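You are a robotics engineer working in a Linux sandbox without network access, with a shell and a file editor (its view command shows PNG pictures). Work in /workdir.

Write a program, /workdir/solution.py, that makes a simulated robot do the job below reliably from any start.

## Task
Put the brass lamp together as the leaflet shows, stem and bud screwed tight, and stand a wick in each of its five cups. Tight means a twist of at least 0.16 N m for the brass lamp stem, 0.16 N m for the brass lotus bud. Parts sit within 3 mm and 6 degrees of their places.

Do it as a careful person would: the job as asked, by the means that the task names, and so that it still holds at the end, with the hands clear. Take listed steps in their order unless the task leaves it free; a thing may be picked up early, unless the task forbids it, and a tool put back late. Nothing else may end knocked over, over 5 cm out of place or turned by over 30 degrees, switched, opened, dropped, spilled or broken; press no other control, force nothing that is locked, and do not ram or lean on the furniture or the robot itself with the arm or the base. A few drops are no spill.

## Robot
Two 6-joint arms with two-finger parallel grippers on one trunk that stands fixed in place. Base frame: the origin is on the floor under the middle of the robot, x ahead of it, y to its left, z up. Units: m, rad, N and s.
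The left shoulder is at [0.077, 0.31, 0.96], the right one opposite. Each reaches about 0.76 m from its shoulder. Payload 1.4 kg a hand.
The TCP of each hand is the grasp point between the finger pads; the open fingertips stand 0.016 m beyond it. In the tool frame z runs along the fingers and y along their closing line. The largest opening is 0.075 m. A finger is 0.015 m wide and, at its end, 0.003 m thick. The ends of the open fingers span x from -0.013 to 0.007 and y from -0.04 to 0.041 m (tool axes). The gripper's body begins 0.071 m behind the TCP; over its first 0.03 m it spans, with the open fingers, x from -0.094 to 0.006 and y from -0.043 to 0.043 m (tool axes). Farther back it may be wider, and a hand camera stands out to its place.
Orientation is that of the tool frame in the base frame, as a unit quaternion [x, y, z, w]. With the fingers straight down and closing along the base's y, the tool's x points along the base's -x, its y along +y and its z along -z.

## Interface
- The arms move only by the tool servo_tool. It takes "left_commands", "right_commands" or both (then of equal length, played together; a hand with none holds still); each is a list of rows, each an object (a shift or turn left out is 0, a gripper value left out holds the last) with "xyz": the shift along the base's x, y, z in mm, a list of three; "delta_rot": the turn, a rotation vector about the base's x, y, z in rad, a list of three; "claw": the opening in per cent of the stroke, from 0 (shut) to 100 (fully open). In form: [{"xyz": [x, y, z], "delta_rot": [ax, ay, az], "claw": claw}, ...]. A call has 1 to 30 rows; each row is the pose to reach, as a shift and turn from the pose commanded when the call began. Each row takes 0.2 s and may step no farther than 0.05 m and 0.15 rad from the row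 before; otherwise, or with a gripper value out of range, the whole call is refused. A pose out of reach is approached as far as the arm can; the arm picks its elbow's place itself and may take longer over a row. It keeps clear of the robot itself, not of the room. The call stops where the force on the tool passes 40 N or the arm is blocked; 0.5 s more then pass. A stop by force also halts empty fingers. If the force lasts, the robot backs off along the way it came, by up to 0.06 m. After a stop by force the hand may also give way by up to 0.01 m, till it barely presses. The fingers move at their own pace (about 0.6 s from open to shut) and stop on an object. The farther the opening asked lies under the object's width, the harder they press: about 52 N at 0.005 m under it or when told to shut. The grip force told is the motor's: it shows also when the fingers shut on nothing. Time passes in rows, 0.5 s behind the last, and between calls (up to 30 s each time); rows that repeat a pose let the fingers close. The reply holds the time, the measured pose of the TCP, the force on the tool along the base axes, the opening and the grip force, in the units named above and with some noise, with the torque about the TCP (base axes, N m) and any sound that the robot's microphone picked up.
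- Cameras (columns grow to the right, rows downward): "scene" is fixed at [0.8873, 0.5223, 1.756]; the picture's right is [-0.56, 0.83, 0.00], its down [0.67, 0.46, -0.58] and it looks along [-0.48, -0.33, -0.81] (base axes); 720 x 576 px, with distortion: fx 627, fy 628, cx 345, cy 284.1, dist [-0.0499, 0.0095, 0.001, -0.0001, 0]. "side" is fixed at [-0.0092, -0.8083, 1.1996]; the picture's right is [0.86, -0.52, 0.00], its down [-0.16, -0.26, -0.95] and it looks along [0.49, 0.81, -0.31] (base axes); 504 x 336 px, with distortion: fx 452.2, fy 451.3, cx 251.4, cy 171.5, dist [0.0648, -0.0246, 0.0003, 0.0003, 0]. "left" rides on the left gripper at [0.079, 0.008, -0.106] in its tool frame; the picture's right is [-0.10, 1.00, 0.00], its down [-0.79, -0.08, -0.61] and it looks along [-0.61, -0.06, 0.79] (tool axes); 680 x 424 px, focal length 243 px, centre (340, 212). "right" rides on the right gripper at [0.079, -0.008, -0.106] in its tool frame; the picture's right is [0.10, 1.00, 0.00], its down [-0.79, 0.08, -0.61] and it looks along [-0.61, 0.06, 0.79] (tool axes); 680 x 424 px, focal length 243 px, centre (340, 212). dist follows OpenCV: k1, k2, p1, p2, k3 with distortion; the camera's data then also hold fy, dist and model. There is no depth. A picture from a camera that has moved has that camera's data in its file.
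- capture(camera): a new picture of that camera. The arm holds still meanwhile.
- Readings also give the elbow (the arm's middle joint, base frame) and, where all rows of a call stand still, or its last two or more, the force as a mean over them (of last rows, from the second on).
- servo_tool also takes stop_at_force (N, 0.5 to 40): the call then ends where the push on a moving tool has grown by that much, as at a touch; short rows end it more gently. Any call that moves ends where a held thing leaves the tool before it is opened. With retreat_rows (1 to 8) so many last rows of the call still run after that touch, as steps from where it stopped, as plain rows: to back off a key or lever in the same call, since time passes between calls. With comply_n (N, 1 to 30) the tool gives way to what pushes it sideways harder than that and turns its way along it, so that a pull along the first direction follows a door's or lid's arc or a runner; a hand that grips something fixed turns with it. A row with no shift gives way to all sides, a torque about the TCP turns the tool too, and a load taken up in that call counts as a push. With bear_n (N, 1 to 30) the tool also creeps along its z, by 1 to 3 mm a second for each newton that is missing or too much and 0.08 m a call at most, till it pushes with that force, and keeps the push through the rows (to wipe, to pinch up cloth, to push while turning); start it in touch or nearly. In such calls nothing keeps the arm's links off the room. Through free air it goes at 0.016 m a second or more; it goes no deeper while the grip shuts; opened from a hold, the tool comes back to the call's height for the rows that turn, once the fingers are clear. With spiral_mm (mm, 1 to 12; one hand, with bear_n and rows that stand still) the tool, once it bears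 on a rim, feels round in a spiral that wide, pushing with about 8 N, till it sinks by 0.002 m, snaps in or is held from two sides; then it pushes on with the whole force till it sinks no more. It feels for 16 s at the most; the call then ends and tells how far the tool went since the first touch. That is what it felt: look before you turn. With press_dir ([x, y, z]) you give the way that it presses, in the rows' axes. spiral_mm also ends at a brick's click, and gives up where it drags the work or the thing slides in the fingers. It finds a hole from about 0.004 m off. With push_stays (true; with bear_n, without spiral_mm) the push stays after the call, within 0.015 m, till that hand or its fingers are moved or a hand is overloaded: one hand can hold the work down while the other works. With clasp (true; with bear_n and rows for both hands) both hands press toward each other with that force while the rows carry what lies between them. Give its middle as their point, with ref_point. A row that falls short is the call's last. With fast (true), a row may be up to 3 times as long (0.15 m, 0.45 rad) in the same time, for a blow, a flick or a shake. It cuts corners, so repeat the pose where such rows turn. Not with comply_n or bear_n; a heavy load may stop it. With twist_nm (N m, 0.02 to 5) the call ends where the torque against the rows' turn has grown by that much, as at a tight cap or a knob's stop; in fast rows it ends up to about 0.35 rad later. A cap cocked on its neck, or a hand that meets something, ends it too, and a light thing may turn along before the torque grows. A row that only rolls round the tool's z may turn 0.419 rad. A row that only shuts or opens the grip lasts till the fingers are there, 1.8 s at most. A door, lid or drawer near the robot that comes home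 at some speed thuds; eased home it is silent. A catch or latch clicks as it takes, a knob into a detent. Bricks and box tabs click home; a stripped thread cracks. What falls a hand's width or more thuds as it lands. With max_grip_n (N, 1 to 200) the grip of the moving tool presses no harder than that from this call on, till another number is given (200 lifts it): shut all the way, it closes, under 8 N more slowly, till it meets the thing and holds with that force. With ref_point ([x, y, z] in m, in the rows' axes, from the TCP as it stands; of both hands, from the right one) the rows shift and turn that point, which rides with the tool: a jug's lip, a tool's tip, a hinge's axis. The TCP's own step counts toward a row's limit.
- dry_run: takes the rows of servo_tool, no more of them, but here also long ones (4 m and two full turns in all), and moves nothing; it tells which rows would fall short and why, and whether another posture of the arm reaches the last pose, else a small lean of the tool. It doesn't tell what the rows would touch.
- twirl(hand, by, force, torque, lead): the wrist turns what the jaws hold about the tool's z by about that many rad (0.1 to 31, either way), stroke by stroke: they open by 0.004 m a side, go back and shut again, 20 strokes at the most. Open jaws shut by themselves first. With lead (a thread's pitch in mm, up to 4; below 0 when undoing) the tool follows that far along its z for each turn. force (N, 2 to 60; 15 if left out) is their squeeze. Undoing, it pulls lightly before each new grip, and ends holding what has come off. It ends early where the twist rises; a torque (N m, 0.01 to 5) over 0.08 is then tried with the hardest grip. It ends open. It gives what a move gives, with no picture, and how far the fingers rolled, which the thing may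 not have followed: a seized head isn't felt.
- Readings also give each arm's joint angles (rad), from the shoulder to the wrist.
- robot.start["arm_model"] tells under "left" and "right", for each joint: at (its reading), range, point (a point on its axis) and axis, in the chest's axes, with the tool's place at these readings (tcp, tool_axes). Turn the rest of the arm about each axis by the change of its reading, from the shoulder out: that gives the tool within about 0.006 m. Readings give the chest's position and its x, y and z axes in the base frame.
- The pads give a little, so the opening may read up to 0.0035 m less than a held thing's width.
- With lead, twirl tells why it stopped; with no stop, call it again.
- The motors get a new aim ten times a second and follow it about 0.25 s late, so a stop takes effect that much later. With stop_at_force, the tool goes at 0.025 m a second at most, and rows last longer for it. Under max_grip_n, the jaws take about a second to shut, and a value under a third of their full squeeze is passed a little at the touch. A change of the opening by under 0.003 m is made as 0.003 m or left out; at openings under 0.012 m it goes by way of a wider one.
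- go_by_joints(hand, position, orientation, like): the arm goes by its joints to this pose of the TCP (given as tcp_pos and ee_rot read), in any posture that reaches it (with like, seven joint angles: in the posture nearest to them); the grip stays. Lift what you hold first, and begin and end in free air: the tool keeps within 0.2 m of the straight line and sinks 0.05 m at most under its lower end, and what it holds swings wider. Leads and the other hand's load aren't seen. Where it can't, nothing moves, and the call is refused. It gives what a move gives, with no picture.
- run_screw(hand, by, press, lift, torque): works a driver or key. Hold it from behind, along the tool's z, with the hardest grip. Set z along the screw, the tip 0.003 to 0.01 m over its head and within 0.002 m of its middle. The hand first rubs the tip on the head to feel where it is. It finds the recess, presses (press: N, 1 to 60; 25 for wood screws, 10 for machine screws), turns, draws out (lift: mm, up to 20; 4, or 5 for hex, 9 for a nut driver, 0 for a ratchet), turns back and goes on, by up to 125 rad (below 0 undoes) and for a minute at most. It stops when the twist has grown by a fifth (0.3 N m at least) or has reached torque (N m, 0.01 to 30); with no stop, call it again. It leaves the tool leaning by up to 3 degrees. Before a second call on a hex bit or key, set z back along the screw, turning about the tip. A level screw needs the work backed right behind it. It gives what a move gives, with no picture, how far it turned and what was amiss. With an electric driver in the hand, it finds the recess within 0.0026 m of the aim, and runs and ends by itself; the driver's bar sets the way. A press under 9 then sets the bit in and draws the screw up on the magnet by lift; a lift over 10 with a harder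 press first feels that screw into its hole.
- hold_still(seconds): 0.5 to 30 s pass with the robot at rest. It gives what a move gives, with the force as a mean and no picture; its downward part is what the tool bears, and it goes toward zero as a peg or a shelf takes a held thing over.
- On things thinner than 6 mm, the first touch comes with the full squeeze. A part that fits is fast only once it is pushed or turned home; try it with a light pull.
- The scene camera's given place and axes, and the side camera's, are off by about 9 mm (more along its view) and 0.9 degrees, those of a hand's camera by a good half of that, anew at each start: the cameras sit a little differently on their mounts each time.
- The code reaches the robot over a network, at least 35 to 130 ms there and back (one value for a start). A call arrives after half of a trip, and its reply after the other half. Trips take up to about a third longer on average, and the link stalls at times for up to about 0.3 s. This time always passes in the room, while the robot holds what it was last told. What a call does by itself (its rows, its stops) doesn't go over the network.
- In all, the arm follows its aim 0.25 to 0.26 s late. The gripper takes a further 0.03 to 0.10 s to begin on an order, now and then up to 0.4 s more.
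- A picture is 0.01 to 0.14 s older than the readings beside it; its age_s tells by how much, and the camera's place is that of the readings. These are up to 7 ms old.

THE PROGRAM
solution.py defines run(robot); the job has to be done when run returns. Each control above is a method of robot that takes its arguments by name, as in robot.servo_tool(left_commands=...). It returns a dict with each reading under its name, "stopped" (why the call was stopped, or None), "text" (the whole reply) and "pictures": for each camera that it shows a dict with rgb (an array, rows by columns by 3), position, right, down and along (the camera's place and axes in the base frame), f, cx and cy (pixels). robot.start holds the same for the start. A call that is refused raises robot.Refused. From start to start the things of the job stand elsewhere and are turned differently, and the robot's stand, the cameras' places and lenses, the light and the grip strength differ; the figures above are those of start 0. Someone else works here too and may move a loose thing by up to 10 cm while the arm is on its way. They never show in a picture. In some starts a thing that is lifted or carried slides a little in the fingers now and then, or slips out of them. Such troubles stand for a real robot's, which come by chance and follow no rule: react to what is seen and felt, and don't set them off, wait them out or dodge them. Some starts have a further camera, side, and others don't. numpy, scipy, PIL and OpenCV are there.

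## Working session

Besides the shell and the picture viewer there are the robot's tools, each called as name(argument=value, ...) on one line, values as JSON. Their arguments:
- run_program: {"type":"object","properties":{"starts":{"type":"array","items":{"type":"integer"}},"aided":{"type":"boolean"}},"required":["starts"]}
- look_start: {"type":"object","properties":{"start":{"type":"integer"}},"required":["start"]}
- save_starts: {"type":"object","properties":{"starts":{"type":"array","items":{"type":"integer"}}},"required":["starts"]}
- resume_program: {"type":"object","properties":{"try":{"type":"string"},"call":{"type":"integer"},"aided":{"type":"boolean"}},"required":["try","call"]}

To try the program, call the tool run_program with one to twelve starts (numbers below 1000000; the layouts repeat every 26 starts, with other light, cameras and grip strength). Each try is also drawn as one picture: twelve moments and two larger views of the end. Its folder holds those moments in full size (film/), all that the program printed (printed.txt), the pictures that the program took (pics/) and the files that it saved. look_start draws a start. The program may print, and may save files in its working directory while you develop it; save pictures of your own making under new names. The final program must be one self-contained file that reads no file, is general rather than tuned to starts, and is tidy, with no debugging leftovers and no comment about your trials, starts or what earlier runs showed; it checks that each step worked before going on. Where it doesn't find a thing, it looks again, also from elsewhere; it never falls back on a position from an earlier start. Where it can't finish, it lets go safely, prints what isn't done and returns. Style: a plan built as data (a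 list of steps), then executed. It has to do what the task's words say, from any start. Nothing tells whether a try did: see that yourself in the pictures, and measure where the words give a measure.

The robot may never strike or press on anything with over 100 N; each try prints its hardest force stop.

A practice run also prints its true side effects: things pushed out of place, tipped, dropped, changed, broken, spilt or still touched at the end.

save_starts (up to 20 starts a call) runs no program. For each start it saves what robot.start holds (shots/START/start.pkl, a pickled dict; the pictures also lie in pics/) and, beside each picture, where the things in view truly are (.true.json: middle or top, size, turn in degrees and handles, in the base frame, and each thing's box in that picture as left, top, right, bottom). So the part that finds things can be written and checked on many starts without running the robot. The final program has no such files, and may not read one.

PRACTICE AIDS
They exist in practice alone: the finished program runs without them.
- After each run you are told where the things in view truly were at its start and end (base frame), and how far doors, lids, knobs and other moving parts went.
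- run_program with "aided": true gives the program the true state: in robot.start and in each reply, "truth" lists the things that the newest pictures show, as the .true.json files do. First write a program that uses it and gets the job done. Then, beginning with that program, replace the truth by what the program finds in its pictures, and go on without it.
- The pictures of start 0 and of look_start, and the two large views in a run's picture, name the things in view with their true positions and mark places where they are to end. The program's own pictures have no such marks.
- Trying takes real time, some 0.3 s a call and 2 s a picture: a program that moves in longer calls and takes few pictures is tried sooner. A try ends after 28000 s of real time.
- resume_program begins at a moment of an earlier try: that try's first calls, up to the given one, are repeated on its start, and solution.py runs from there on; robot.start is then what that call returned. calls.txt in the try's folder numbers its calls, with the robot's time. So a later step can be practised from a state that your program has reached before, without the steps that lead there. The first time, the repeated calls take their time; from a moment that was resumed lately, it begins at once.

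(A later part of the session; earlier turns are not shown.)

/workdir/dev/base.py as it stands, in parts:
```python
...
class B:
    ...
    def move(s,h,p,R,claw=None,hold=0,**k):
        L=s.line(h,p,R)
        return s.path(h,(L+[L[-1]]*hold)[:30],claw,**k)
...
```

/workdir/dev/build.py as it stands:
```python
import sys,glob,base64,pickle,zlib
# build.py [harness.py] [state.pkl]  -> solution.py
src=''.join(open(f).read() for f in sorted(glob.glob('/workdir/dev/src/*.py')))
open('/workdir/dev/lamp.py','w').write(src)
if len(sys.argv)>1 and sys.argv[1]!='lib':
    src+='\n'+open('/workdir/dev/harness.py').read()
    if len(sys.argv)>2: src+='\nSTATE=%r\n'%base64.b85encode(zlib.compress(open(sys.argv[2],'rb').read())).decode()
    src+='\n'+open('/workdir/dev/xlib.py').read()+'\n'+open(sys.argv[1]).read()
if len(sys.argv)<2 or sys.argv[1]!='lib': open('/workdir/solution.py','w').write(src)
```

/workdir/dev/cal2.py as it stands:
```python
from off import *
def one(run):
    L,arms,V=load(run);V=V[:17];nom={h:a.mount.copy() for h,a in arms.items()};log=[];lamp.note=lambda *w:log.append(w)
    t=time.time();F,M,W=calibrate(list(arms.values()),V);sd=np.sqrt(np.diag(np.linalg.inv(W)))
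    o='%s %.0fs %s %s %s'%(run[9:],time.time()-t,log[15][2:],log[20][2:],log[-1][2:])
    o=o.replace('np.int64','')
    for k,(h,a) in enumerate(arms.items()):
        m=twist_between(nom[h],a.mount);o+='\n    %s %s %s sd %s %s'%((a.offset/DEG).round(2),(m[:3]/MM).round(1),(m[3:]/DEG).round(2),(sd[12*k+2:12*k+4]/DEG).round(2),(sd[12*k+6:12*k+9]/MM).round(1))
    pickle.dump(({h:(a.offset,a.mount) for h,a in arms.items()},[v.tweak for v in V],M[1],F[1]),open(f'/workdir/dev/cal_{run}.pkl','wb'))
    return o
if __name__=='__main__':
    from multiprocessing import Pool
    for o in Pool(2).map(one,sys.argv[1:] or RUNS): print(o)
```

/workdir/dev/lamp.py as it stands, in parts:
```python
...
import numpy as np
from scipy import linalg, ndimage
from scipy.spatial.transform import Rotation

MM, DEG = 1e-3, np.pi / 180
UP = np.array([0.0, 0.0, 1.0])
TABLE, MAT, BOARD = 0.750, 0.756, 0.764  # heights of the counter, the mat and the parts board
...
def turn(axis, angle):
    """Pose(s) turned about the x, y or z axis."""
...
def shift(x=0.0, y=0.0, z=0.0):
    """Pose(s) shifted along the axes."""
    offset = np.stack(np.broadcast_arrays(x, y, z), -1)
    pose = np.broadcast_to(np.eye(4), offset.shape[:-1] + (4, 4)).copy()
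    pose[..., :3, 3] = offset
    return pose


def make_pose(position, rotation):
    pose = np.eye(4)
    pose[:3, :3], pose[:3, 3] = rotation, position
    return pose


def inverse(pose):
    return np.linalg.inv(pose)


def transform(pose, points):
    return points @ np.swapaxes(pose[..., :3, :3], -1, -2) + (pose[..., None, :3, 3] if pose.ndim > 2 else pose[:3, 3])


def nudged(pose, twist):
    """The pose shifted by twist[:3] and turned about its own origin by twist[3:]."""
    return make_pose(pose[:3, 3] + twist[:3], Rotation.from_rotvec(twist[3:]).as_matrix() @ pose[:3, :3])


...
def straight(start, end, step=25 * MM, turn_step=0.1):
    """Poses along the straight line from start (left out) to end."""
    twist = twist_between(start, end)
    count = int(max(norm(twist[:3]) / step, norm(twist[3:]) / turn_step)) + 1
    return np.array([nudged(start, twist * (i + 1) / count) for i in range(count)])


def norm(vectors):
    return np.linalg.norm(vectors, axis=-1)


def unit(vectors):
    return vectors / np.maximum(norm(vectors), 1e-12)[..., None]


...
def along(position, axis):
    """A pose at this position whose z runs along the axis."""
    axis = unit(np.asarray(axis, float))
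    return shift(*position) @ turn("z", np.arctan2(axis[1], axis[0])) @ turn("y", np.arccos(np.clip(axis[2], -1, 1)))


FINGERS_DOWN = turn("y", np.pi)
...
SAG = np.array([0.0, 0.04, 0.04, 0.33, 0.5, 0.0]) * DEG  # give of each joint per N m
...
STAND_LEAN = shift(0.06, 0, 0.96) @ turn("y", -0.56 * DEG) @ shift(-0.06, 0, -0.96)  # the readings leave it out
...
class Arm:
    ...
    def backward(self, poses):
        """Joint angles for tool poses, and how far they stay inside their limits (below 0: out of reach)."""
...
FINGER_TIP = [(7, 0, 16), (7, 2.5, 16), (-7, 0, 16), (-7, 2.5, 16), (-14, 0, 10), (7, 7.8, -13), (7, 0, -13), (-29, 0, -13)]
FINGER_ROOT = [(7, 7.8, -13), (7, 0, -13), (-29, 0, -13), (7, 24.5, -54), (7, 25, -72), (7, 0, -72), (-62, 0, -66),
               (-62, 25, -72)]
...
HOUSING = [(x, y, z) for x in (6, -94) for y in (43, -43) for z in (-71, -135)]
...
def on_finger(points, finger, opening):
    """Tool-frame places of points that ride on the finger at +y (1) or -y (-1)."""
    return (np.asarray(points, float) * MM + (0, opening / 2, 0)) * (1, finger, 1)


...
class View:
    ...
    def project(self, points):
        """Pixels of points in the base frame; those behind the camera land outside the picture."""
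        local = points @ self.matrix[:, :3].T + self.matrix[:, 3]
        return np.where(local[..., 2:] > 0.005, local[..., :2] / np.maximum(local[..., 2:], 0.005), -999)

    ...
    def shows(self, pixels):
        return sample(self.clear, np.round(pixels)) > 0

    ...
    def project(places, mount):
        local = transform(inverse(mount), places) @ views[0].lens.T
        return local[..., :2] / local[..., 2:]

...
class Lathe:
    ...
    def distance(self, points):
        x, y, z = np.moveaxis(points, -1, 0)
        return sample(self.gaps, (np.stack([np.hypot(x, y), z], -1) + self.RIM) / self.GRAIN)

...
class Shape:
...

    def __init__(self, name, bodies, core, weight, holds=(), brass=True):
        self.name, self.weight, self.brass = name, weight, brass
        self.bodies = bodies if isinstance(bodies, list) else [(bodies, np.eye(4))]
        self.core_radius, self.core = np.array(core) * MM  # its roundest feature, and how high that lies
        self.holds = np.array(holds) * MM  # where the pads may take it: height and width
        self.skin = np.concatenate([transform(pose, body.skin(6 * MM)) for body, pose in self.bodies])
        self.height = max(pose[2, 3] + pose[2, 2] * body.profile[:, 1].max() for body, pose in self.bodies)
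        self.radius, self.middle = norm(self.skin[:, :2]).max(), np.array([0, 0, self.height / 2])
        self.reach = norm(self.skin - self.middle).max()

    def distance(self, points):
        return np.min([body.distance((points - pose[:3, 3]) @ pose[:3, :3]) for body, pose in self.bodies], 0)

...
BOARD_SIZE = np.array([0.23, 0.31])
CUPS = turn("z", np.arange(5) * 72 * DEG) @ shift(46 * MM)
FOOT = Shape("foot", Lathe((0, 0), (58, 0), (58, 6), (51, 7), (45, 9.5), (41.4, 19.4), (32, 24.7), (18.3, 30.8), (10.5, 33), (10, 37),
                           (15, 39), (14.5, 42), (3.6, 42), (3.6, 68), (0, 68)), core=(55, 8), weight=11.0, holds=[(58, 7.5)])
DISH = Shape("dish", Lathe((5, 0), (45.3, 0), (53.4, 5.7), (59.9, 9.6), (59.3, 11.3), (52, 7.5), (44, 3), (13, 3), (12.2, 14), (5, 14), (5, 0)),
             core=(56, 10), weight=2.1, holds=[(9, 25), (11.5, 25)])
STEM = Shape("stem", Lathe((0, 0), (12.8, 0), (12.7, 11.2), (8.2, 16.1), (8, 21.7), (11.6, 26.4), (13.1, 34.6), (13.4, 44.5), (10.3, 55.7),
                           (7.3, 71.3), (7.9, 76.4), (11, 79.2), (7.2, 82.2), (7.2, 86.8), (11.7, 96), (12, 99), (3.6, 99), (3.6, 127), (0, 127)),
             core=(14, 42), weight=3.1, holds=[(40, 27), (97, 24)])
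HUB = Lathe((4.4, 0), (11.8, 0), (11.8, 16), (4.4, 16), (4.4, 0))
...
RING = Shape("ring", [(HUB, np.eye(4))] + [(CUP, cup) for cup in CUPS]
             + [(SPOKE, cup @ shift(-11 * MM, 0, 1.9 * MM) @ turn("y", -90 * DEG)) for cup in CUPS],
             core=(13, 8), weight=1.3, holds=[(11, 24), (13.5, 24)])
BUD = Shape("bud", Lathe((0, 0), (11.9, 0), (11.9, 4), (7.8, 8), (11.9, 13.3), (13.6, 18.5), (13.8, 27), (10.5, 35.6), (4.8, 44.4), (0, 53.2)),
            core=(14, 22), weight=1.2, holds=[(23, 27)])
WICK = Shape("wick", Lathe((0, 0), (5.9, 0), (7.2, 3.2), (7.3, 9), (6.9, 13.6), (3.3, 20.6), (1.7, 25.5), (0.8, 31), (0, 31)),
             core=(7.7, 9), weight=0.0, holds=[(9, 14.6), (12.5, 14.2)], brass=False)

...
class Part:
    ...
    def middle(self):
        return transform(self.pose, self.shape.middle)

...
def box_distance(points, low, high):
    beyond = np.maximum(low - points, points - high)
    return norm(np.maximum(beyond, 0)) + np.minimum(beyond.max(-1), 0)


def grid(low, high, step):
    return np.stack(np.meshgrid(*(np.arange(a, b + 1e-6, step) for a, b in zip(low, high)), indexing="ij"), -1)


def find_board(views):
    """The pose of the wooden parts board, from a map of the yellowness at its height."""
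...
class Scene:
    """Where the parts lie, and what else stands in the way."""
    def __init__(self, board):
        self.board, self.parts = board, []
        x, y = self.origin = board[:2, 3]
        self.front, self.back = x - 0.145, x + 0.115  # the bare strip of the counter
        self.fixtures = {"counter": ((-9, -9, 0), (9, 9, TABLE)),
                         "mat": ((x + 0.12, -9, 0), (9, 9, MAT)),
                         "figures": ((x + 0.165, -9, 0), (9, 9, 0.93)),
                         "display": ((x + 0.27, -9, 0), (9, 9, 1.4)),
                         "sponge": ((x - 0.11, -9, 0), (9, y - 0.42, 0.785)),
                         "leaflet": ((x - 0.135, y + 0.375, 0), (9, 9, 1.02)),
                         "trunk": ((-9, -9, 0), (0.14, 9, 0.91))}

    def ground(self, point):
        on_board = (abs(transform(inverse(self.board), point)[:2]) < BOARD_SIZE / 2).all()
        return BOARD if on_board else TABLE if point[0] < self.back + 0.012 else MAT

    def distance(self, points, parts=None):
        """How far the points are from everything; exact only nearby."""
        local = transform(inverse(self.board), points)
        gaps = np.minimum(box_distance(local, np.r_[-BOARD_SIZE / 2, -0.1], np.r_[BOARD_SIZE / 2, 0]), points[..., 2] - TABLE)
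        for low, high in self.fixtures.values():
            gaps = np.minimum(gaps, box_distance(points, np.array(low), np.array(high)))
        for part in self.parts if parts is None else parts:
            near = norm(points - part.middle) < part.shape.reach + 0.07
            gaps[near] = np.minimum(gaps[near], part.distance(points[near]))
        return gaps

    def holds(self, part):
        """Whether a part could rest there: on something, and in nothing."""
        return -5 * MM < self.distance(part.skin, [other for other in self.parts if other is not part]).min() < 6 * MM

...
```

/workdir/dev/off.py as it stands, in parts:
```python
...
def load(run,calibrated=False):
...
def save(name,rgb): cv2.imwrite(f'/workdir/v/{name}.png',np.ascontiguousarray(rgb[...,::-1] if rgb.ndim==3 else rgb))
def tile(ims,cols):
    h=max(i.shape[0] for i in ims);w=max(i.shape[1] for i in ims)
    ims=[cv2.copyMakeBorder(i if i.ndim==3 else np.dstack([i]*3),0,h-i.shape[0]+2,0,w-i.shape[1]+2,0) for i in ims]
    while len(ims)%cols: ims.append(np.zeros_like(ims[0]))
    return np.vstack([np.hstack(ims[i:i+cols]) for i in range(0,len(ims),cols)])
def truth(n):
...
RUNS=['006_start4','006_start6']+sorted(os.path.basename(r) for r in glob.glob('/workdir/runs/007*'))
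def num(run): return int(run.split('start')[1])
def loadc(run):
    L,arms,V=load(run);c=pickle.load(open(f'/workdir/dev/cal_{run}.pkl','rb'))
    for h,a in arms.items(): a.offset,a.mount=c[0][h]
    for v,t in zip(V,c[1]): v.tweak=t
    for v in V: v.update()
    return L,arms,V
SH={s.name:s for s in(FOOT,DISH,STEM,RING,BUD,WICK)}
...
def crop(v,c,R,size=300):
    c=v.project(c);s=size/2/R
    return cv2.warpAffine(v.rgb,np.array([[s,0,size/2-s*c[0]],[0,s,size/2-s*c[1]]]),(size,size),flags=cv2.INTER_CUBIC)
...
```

```bash
cd /workdir
cd dev && python - <<'E'
p='src/00_head.py';s=open(p).read()
s=s.replace('''def make_pose(position, rotation):
    pose = np.eye(4)
    pose[:3, :3], pose[:3, 3] = rotation, position
    return pose
''','''def make_pose(position, rotation):
    pose = shift(*np.transpose(position))
    pose[..., :3, :3] = rotation
    return pose
''')
s=s.replace('''    """The pose shifted by twist[:3] and turned about its own origin by twist[3:]."""
    return make_pose(pose[:3, 3] + twist[:3], Rotation.from_rotvec(twist[3:]).as_matrix() @ pose[:3, :3])''','''    """The pose shifted by twist[:3] and turned about its own origin by twist[3:]; several twists give several poses."""
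    return make_pose(pose[:3, 3] + twist[..., :3], Rotation.from_rotvec(twist[..., 3:]).as_matrix() @ pose[:3, :3])''')
s=s.replace("return np.array([nudged(start, twist * (i + 1) / count) for i in range(count)])","return nudged(start, np.linspace(0, twist, count + 1)[1:])")
s=s.replace("from scipy import linalg, ndimage\n","from scipy import linalg, ndimage\nfrom scipy.optimize import linear_sum_assignment\nfrom scipy.sparse.csgraph import shortest_path\n")
open(p,'w').write(s)
p='src/40_shapes.py';s=open(p).read()
s=s.replace('''    def __init__(self, name, bodies, core, weight, holds=(), brass=True):
        self.name, self.weight, self.brass = name, weight, brass''','''    def __init__(self, name, bodies, core, weight=0.0, width=0.0, holds=(), brass=True):
        self.name, self.weight, self.width, self.brass = name, weight, width * MM, brass''')
s=s.replace('''        self.holds = np.array(holds) * MM  # where the pads may take it: height and width
''','''        self.holds = np.array(holds) * MM  # where the pads may take it: height, and how far the tips reach beyond
''')
s=s.replace("holds=[(58, 7.5)]","width=7.5, holds=[(58, 10)]").replace("holds=[(9, 25), (11.5, 25)]","width=25, holds=[(9.5, 4.5), (11.5, 4.5), (11.5, 3)]")
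s=s.replace("holds=[(40, 27), (97, 24)]","width=26, holds=[(40, 12), (94, 14)]").replace("holds=[(11, 24), (13.5, 24)]","width=24, holds=[(11.5, 5), (13.5, 4.5)]")
s=s.replace("holds=[(23, 27)]","width=27, holds=[(23, 10), (23, 6), (23, 3), (23, 1.5)]").replace("holds=[(9, 14.6), (12.5, 14.2)]","width=14.5, holds=[(11.5, 5), (12, 3), (13, 1.5)]")
open(p,'w').write(s)
p='src/50_scene.py';s=open(p).read()
a=s.index('    def distance(self, points, parts=None):');b=s.index('    def holds(self, part):')
s=s[:a]+'''    def distance(self, points, parts=None):
        """How far the points are from everything; exact only nearby."""
        local = transform(inverse(self.board), points)
        gaps = box_distance(local, np.r_[-BOARD_SIZE / 2, -0.1], np.r_[BOARD_SIZE / 2, 0])
        for low, high in self.fixtures.values():
            gaps = np.minimum(gaps, box_distance(points, low, high))
        return np.minimum(gaps, parts_distance(points, self.parts if parts is None else parts))

'''+s[b:]
s=s.replace('''    beyond = np.maximum(low - points, points - high)
    return norm(np.maximum(beyond, 0)) + np.minimum(beyond.max(-1), 0)
''','''    beyond = np.array([np.maximum(low[k] - points[..., k], points[..., k] - high[k]) for k in range(3)], np.float32)
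    return np.sqrt((np.maximum(beyond, 0) ** 2).sum(0)) + np.minimum(beyond.max(0), 0)


def parts_distance(points, parts):
    gaps = np.ones(points.shape[:-1])
    for part in parts:
        near = box_distance(points, part.middle, part.middle) < part.shape.reach + 0.06
        gaps[near] = np.minimum(gaps[near], part.distance(points[near]))
    return gaps
''')
s=s.replace('''"leaflet": ((x - 0.135, y + 0.375, 0), (9, 9, 1.02)),''','''"leaflet": ((x - 0.135, y + 0.42, 0), (9, 9, 1.02)),''')
s=s.replace('''    def ground(self, point):''','''    def mind_leaflet(self, foot):
        """The leaflet stands beyond the board and the foot."""
        (x, _, z), high = self.fixtures["leaflet"]
        self.fixtures["leaflet"] = (x, max(self.origin[1] + 0.375, foot.middle[1] + 0.09), z), high

    def ground(self, point):''')
open(p,'w').write(s)
E
cat > src/60_planning.py <<'E'


# ---------------------------------------------------------------- planning

def filled(corners, spacing):
    """Evenly spaced points in the hull of the corners, beginning with those."""
    kept = np.array(corners, float)
    for ends in combinations(corners, 2):
        for point in np.linspace(*ends, 40):
            if norm(kept - point).min() > spacing:
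                kept = np.r_[kept, [point]]
    return kept


TIP_POINTS, ROOT_POINTS, HOUSING_POINTS = filled(FINGER_TIP, 4), filled(FINGER_ROOT, 12), filled(HOUSING, 27)
LEANS, BEARINGS = np.arange(-90, 91, 15) * DEG, np.arange(0, 360, 10) * DEG
FINGER_ROOM = 10 * MM  # the jaws open by this much more than a part is wide
RUN_UP, LIFT = 50 * MM, 40 * MM  # the straight stretches of the empty and of the loaded hand
RELAY_COST = 4.0


def arm_spheres(arm, joints, opening, load=np.zeros((0, 3))):
    """Centres and radii of spheres that cover the hand, its load (tool-frame points), the wrist and the forearm."""
    frames = arm.frames(joints)
    groups = [(on_finger(points, finger, opening), radius) for finger in (1, -1) for points, radius in ((TIP_POINTS, 0), (ROOT_POINTS, 2))]
    groups += [(HOUSING_POINTS * MM, 7), (np.linspace((0, 0, -0.12), arm.mount[:3, 3], 4), 27), (load, 0)]
    elbow, wrist, hand = (frames[k][..., None, :3, 3] for k in (2, 3, 4))
    links = np.concatenate([wrist + (elbow - wrist) * np.linspace(0, 1, 6)[:, None], hand], -2)
    centres = np.concatenate([transform(frames[-1], np.concatenate([points for points, _ in groups])), links], -2)
    return centres, MM * np.concatenate([np.full(len(points), radius) for points, radius in groups] + [np.full(7, 45)])


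def grips_on(shape):
    """The ways to hold a shape, as tool poses in its frame, and how poor each is."""
    height, beyond = np.repeat(shape.holds, len(LEANS), 0).T
    lean = np.tile(LEANS, len(shape.holds))
    poses = shift(z=height) @ turn("y", -lean) @ FINGERS_DOWN @ shift(-3.5 * MM * np.sin(lean), 0, beyond - 16 * MM)
    return poses, (2.7 * MM / beyond) ** 2 + 0.5 * (lean - 0.2) ** 2 + (0.5 * (height - shape.core) / shape.height) ** 2


def stances(arm, scene, part, grips, others, moving=True):
    """Tool poses round the part, for each grip and bearing, and their costs (infinite where they won't do)."""
    poses = part.pose @ turn("z", BEARINGS) @ grips[:, None]
    path = [poses] + [pose for share in (0.4, 1) if moving for pose in (poses @ shift(z=-share * RUN_UP), shift(z=share * LIFT) @ poses)]
    joints, slack = arm.backward(np.array(path))
    slack, costs = slack.min(0), np.full(poses.shape[:2], np.inf)
    opening, able = part.shape.width + FINGER_ROOM, slack > 0.04
    centres, radii = arm_spheres(arm, joints[0, able], opening)
    able[able] = (centres[..., 2] - radii).min(-1) > TABLE
    centres, radii = arm_spheres(arm, joints[:, able], opening)
    neighbours = (parts_distance(centres, others) - radii).min((0, 2))
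    room = np.minimum(neighbours, (scene.distance(centres, [part]) - radii).min((0, 2)))
    short = lambda value, enough: np.maximum(1 - value / enough, 0) ** 2
    costs[able] = np.where(room < 0, np.inf, 3 * short(room, 3 * MM) + 2 * short(neighbours, 12 * MM) + 1.5 * short(slack[able], 0.4))
    return poses, costs + 0.15 * (joints[0, ..., 4:] ** 2).sum(-1)


@dataclass
class Route:
    """One carry: which arm takes the part at which tool pose, and where it puts it."""
    cost: float
    arm: Arm
    take: np.ndarray
    goal: np.ndarray
    give: np.ndarray


class Options:
    """How well each arm can hold a part where it stands, or would stand, with each grip."""

    def __init__(self, arms, scene, part, others):
        grips, self.grip_costs = grips_on(part.shape)
        self.arms, self.part = arms, part
        self.poses, self.costs = map(np.array, zip(*(stances(arm, scene, part, grips, others) for arm in arms)))

    def to(self, other):
        totals = self.costs.min(2) + other.costs.min(2) + self.grip_costs
        best = np.unravel_index(totals.argmin(), totals.shape)
        take, give = (side.poses[best][side.costs[best].argmin()] for side in (self, other))
        return Route(totals[best], self.arms[best[0]], take, other.part.pose, give)


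def resting_places(scene, part, others, near):
    """Poses in which the part could be put down for a while, on the board and clear of everything."""
    radius = max(part.shape.radius, part.shape.reach if part.shape in (BUD, WICK) else 0)
    inset = BOARD_SIZE / 2 - min(radius, 0.03) - 10 * MM
    spots = transform(scene.board, grid((*-inset, 0), (*inset, 0), 10 * MM).reshape(-1, 3))
    room = np.minimum(scene.distance(spots + 0.06 * UP, []) + 0.05, parts_distance(spots + 8 * MM * UP, others))
    room = np.minimum(room, norm(spots - transform(scene.board, PEG))) - radius
    worth, poses = np.where(room > 6 * MM, 3 * np.minimum(room, 0.05) - norm(spots - near), -np.inf), []
    while np.isfinite(worth.max()) and len(poses) < 3:
        poses.append(shift(*spots[worth.argmax()]))
        worth[norm(spots - poses[-1][:3, 3]) < 0.07] = -np.inf
    if part.shape in (BUD, WICK) and part.tilt > 15 * DEG and poses:
        lying = shift(z=part.shape.radius) @ turn("z", np.arange(8) * 45 * DEG) @ turn("y", 90 * DEG) @ shift(z=-part.shape.core)
        poses += list(poses[0] @ lying)
    return poses


def plan_route(arms, scene, part, goal):
    """The carry to the goal, or to a resting place from which another grip or the other arm does better."""
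    others = [other for other in scene.parts if other is not part]
    start, end = Options(arms, scene, part, others), Options(arms, scene, Part(part.shape, goal), others)
    routes = [start.to(end)]
    if routes[0].cost > RELAY_COST + 2:
        for pose in resting_places(scene, part, others, np.array([scene.front, 0.0, BOARD])):
            rest = Options(arms, scene, Part(part.shape, pose), others)
            routes.append(start.to(rest))
            routes[-1].cost += rest.to(end).cost + RELAY_COST
    return min(routes, key=lambda route: route.cost)


def plan_strokes(arms, scene, part):
    """The arm, and tool poses along its longest clockwise stroke about the part's axis."""
    grips, grip_costs = grips_on(part.shape)
    others, best = [other for other in scene.parts if other is not part], (np.inf, None, None)
    for arm in arms:
        poses, costs = stances(arm, scene, part, grips, others, moving=False)
        for length in range(4, 19):
            runs = (np.arange(len(BEARINGS))[:, None] - np.arange(length + 1)) % len(BEARINGS)
            totals = costs[:, runs].max(2) + 2 * grip_costs[:, None] + 40 / length
            grip, first = np.unravel_index(totals.argmin(), totals.shape)
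            if totals[grip, first] < best[0]:
                best = totals[grip, first], arm, poses[grip, runs[first]]
    return best
E
sed -i 's|^CUPS = turn|PEG = np.array([0.07, -0.115, 0.0])  # on the board, where the stem is kept\nCUPS = turn|' src/40_shapes.py
python build.py lib
cat > pl.py <<'E'
from off import *
L,arms,V=load('007_start8');A=list(arms.values())
def scene_of(n,rng):
    T=truth(n);ring=[t for t in T if 'lamp ring' in t[0]][0];yaw=(ring[2]+90)*DEG;stem=[t for t in T if 'lamp stem' in t[0]][0]
    B=shift(*stem[1][:2],BOARD)@turn('z',yaw)@shift(-.07,.115);S=Scene(B);S.parts=[]
    for nm,c,y,t in T:
        sh=[s for k,s in SH.items() if nm.endswith(k) and('lamp' in nm or 'brass' in nm or 'cotton' in nm)]
        if not sh: continue
        sh=sh[0]
        if sh is RING: S.parts.append(Part(sh,shift(*(c-[.0044*np.cos(yaw)*-1,0,.008]))@turn('z',yaw)));continue
        if t<3: S.parts.append(Part(sh,shift(*c)@shift(*-sh.middle)));continue
        cand=[Part(sh,along(c,(np.sin(t*DEG)*np.cos(h),np.sin(t*DEG)*np.sin(h),np.cos(t*DEG)))@shift(*-sh.middle)) for h in rng.permutation(np.arange(0,360,10))*DEG]
        pen=np.array([min(S.distance(p.skin).min(),-.0015) for p in cand]);S.parts.append(cand[pen.argmax()])
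    S.mind_leaflet([p for p in S.parts if p.shape is FOOT][0]);return S
def lean(pose,part): l=inverse(part)@pose;return int(round(np.arctan2(-l[2,0],-l[2,2])/DEG))
def one(n,move=None):
    S=scene_of(n,np.random.default_rng(n));g=lambda s:[p for p in S.parts if p.shape is s];foot=g(FOOT)[0];o='%2d'%n;t=time.time()
    if move: o+=move(S,foot)
    def carry(p,goal):
        s=' |'+p.shape.name[0]
        for k in range(3):
            r=plan_route(A,S,p,goal);s+=' %s%d:%.1f'%(r.arm.name[0].upper(),lean(r.take,p.pose),r.cost)
            if not np.isfinite(r.cost): s+='!!!';break
            p.pose=r.goal
            if r.goal is goal: break
        p.pose=goal;return s
    for sh,h in((DISH,42),(STEM,56),(RING,155),(BUD,171)):
        p=g(sh)[0];o+=carry(p,foot.pose@shift(z=h*MM))
        if sh in(STEM,BUD):
            c,a,ps=plan_strokes(A,S,p);o+=' (none)' if a is None else ' (%s%d x%d)'%(a.name[0].upper(),lean(ps[0],p.pose),10*len(ps)-10)
    cups=list(g(RING)[0].pose@CUPS@shift(z=.0045));W=g(WICK)
    while W:
        ow=[Options(A,S,w,[q for q in S.parts if q is not w]) for w in W];oc=[Options(A,S,Part(WICK,c),S.parts) for c in cups]
        C=np.array([[min(a.to(b).cost,20) for b in oc] for a in ow]);i,j=linear_sum_assignment(C);k=max(range(len(i)),key=lambda k:cups[j[k]][0,3])
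        w=W.pop(i[k]);tl=w.tilt/DEG;o+=carry(w,cups.pop(j[k]))+('[%d]'%tl if tl>3 else '')
    return o+' t%.0f'%(time.time()-t)
if __name__=='__main__':
    from multiprocessing import Pool
    for o in Pool(2).imap(one,[int(a) for a in sys.argv[1:]] or range(26)): print(o)
E
export OMP_NUM_THREADS=1 OPENBLAS_NUM_THREADS=1; python -c "
from lamp import *;print(len(TIP_POINTS),len(ROOT_POINTS),len(HOUSING_POINTS))"; time python pl.py 0 1 3 8
```

```text
53 46 45
 0 |d L45:1.4 |s R60:0.4 (L15 x110) |r L45:0.7 |b R90:1.1 (L45 x80) |w R15:7.9 L30:3.1 |w L30:2.8 |w R15:7.1 L30:2.8 |w L45:3.1 |w L15:2.5 t11
 1 |d L0:0.8 |s L45:0.2 (L15 x130) |r L15:0.5 |b R90:1.8 (L0 x150) |w R-90:10.3 R75:3.5[94] |w L15:2.2 |w L15:2.1 |w L15:3.3 |w L15:2.1 t17
 3 |d R15:1.0 |s R30:0.1 (L0 x180) |r R30:0.6 |b L-90:inf!!! (R45 x130) |w L30:2.8 |w R30:2.8 |w L15:2.2 |w R90:3.1[91] |w R45:5.1 t14
 8 |d L15:0.9 |s R45:0.2 (L-15 x150) |r L30:0.6 |b R75:0.9 (L0 x150) |w L-90:inf!!![30] |w L15:2.1 |w R45:3.1 |w R90:2.9[94] |w L45:3.1 t16
real	0m32.967s
user	0m55.130s
sys	0m3.077s
```

```bash
cd /workdir/dev && export OMP_NUM_THREADS=1 OPENBLAS_NUM_THREADS=1; time python pl.py
```

```text
 0 |d L45:1.4 |s R60:0.4 (L15 x110) |r L45:0.7 |b R90:1.1 (L45 x80) |w R15:7.9 L30:3.1 |w L30:2.8 |w R15:7.1 L30:2.8 |w L45:3.1 |w L15:2.5 t11
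 1 |d L0:0.8 |s L45:0.2 (L15 x130) |r L15:0.5 |b R90:1.8 (L0 x150) |w R-90:10.3 R75:3.5[94] |w L15:2.2 |w L15:2.1 |w L15:3.3 |w L15:2.1 t18
 2 |d L15:0.9 |s L45:0.2 (L-15 x130) |r L15:0.5 |b R90:6.6 (L0 x130) |w L30:2.8 |w L30:3.6 |w R90:3.1[99] |w L15:2.3 |w L15:2.1 t17
 3 |d R15:1.0 |s R30:0.1 (L0 x180) |r R30:0.6 |b L-90:inf!!! (R45 x130) |w L30:2.8 |w R30:2.8 |w L15:2.2 |w R90:3.1[91] |w R45:5.1 t16
 4 |d L15:0.9 |s R45:0.2 (L-15 x140) |r L30:0.6 |b L-90:inf!!! (L0 x140) |w L15:2.1 |w L75:4.6[91] |w L15:2.1 |w R45:4.4 |w R90:2.9[91] t15
 5 |d L0:0.7 |s L30:0.2 (L15 x130) |r L15:0.5 |b L-45:1.5 (L0 x140) |w L15:2.1 |w L15:2.1 |w L45:3.2 |w L15:2.1 |w L15:2.2 t16
 6 |d L30:1.2 |s R60:0.4 (L45 x90) |r L45:0.7 |b R90:1.2 (L45 x80) |w L-90:inf!!![73] |w L45:3.1 |w L-90:inf!!![71] |w L15:2.2 |w L15:2.3 t12
 7 |d L15:0.9 |s L45:0.3 (L15 x120) |r L30:0.6 |b R90:1.0 (L15 x130) |w L30:3.4 |w L-90:inf!!![58] |w L-90:inf!!![75] |w L15:2.3 |w L45:3.1 t13
 8 |d L15:0.9 |s R45:0.2 (L-15 x150) |r L30:0.6 |b R75:0.9 (L0 x150) |w L-90:inf!!![30] |w L15:2.1 |w R45:3.1 |w R90:2.9[94] |w L45:3.1 t15
 9 |d R30:1.2 |s R45:0.2 (R45 x100) |r R45:0.7 |b L-90:inf!!! (R60 x100) |w L30:2.8 |w R45:3.2 |w L-90:inf!!![37] |w R-90:10.1 R90:3.1[99] |w R45:3.1 t14
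10 |d L15:0.9 |s R45:0.2 (R45 x120) |r L30:0.6 |b R45:1.6 (L0 x150) |w L30:2.8 |w L15:2.2 |w L-90:inf!!![22] |w R90:4.0[94] |w R30:2.8 t14
11 |d L30:1.2 |s R45:0.2 (R60 x110) |r R45:0.7 |b R90:1.0 (R75 x120) |w L30:2.8 |w R75:3.7[91] |w R45:3.1 |w R45:3.2 |w R45:3.1 t12
12 |d L45:1.3 |s R45:0.2 (L30 x90) |r L-90:inf!!! |b R60:0.8 (R75 x100) |w L30:2.9 |w R90:4.8[99] |w R45:3.2 |w L15:2.4 |w R45:3.1 t8
13 |d R30:1.2 |s R45:0.2 (L0 x180) |r R45:0.7 |b R60:0.8 (L15 x120) |w L30:2.8 |w L15:2.2 |w R30:2.8 |w R90:3.1[94] |w L15:2.1 t15
14 |d L15:1.0 |s L60:0.4 (L45 x100) |r L30:0.6 |b R90:1.4 (L45 x90) |w L30:2.8 |w L30:2.8 |w L-90:inf!!![94] |w L15:2.2 |w L15:2.3 t9
15 |d L30:1.2 |s R75:0.7 (L45 x90) |r L45:0.7 |b R90:1.5 (L45 x80) |w L30:3.0 |w L45:3.1 |w L-90:inf!!![25] |w L45:3.2 |w L15:2.4 t10
16 |d L0:0.8 |s R45:0.2 (L-15 x150) |r L30:0.6 |b R75:0.8 (L0 x150) |w L15:3.2 |w R-75:8.0[91] |w L45:4.2 |w R90:2.9[94] |w R30:2.8 t15
17 |d L15:0.9 |s L45:0.2 (L30 x100) |r L30:0.6 |b L-75:7.6 (L15 x100) |w L30:2.9 |w L90:3.7[94] |w L-90:inf!!![59] |w L15:2.2 |w R90:4.3[94] t13
18 |d L15:0.9 |s R45:0.2 (L15 x130) |r L30:0.6 |b R60:4.6 (R60 x110) |w L-90:inf!!![30] |w L15:2.3 |w R45:3.1 |w R90:2.9[94] |w R30:2.8 t15
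19 |d L0:0.8 |s L45:0.2 (L-15 x140) |r L15:0.5 |b R-60:6.0 L60:1.0 (L0 x150) |w L30:2.8 |w R90:3.1[91] |w R30:11.9 L30:2.8[21] |w L15:2.1 |w L30:2.8 t20
20 |d L30:1.2 |s R45:0.2 (R60 x120) |r R45:0.8 |b R-45:5.4 L30:0.1 (R75 x120) |w L-90:inf!!![91] |w L30:2.8 |w R45:5.5 |w L15:2.4 |w R45:3.1 t15
21 |d L30:1.2 |s R45:0.2 (R60 x100) |r L45:0.7 |b R60:2.2 (R75 x110) |w L30:2.8 |w L90:5.8[94] |w R45:5.0 |w R45:3.1 |w R45:3.6 t11
22 |d R45:1.4 |s R60:0.4 (L15 x90) |r R15:5.0 L30:0.6 |b R90:1.5 (R75 x100) |w L30:3.3 |w L45:3.1 |w R45:5.1 |w R90:2.8[91] |w R45:3.1 t8
23 |d L15:0.9 |s R30:0.1 (L-15 x150) |r L30:0.7 |b R90:1.4 (L0 x150) |w L15:2.1 |w R60:7.9[91] |w R30:2.8 |w R30:3.2 |w L15:2.1 t18
24 |d L15:1.0 |s R45:0.2 (L0 x180) |r L30:0.6 |b R75:0.9 (L15 x110) |w L-90:inf!!![94] |w L45:4.4 |w R45:3.8 |w L15:2.1 |w R-90:10.1 R90:3.0[99] t15
25 |d L15:0.9 |s L45:0.2 (L30 x100) |r L15:0.5 |b R75:0.9 (L15 x110) |w L30:2.8 |w L90:5.9[94] |w L30:3.0 |w L15:2.1 |w R90:2.9[94] t10
real	3m4.807s
user	5m39.474s
sys	0m16.763s
```

```bash
cd /workdir/dev && export OMP_NUM_THREADS=1 OPENBLAS_NUM_THREADS=1; python cal2.py > /dev/null; cat > t8.py <<'E'
from off import *
ims=[]
for run in RUNS:
    n=num(run)
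    if n not in(3,4,6,7,9,14,17): continue
    L,arms,V=loadc(run);V=V[:17];B=find_board(V);T=truth(n);ring=[t for t in T if 'lamp ring' in t[0]][0];yaw=(ring[2]+90)*DEG;stem=[t for t in T if 'lamp stem' in t[0]][0]
    Bt=shift(*stem[1][:2],BOARD)@turn('z',yaw)@shift(-.07,.115)
    for nm,c,y,t in T:
        l=transform(inverse(Bt),c)
        if('wick' in nm or 'bud' in nm) and t>10 and (l[0]>.115 or(n in(9,17) and 'bud' in nm) or n==14 and 'wick' in nm):
            c=transform(B,l);vs=sorted([v for v in V if v.shows(v.project(c)) and v.shows(v.project(c+.02*UP))],key=lambda v:norm(v.eye-c)/unit(v.eye-c)[2])[:1]
            for v in vs:
                im=crop(v,c,243*.05/((c-v.eye)@v.camera[:3,2]),300)[::-1,::-1].copy();cv2.putText(im,'L%d v%d t%.0f z%.0f'%(n,v.id,t,(c[2]-TABLE)*1e3),(2,14),0,.5,(255,0,0));ims.append(im)
save('a',tile(ims,4))
E
python t8.py
```

```text
(no output)
```

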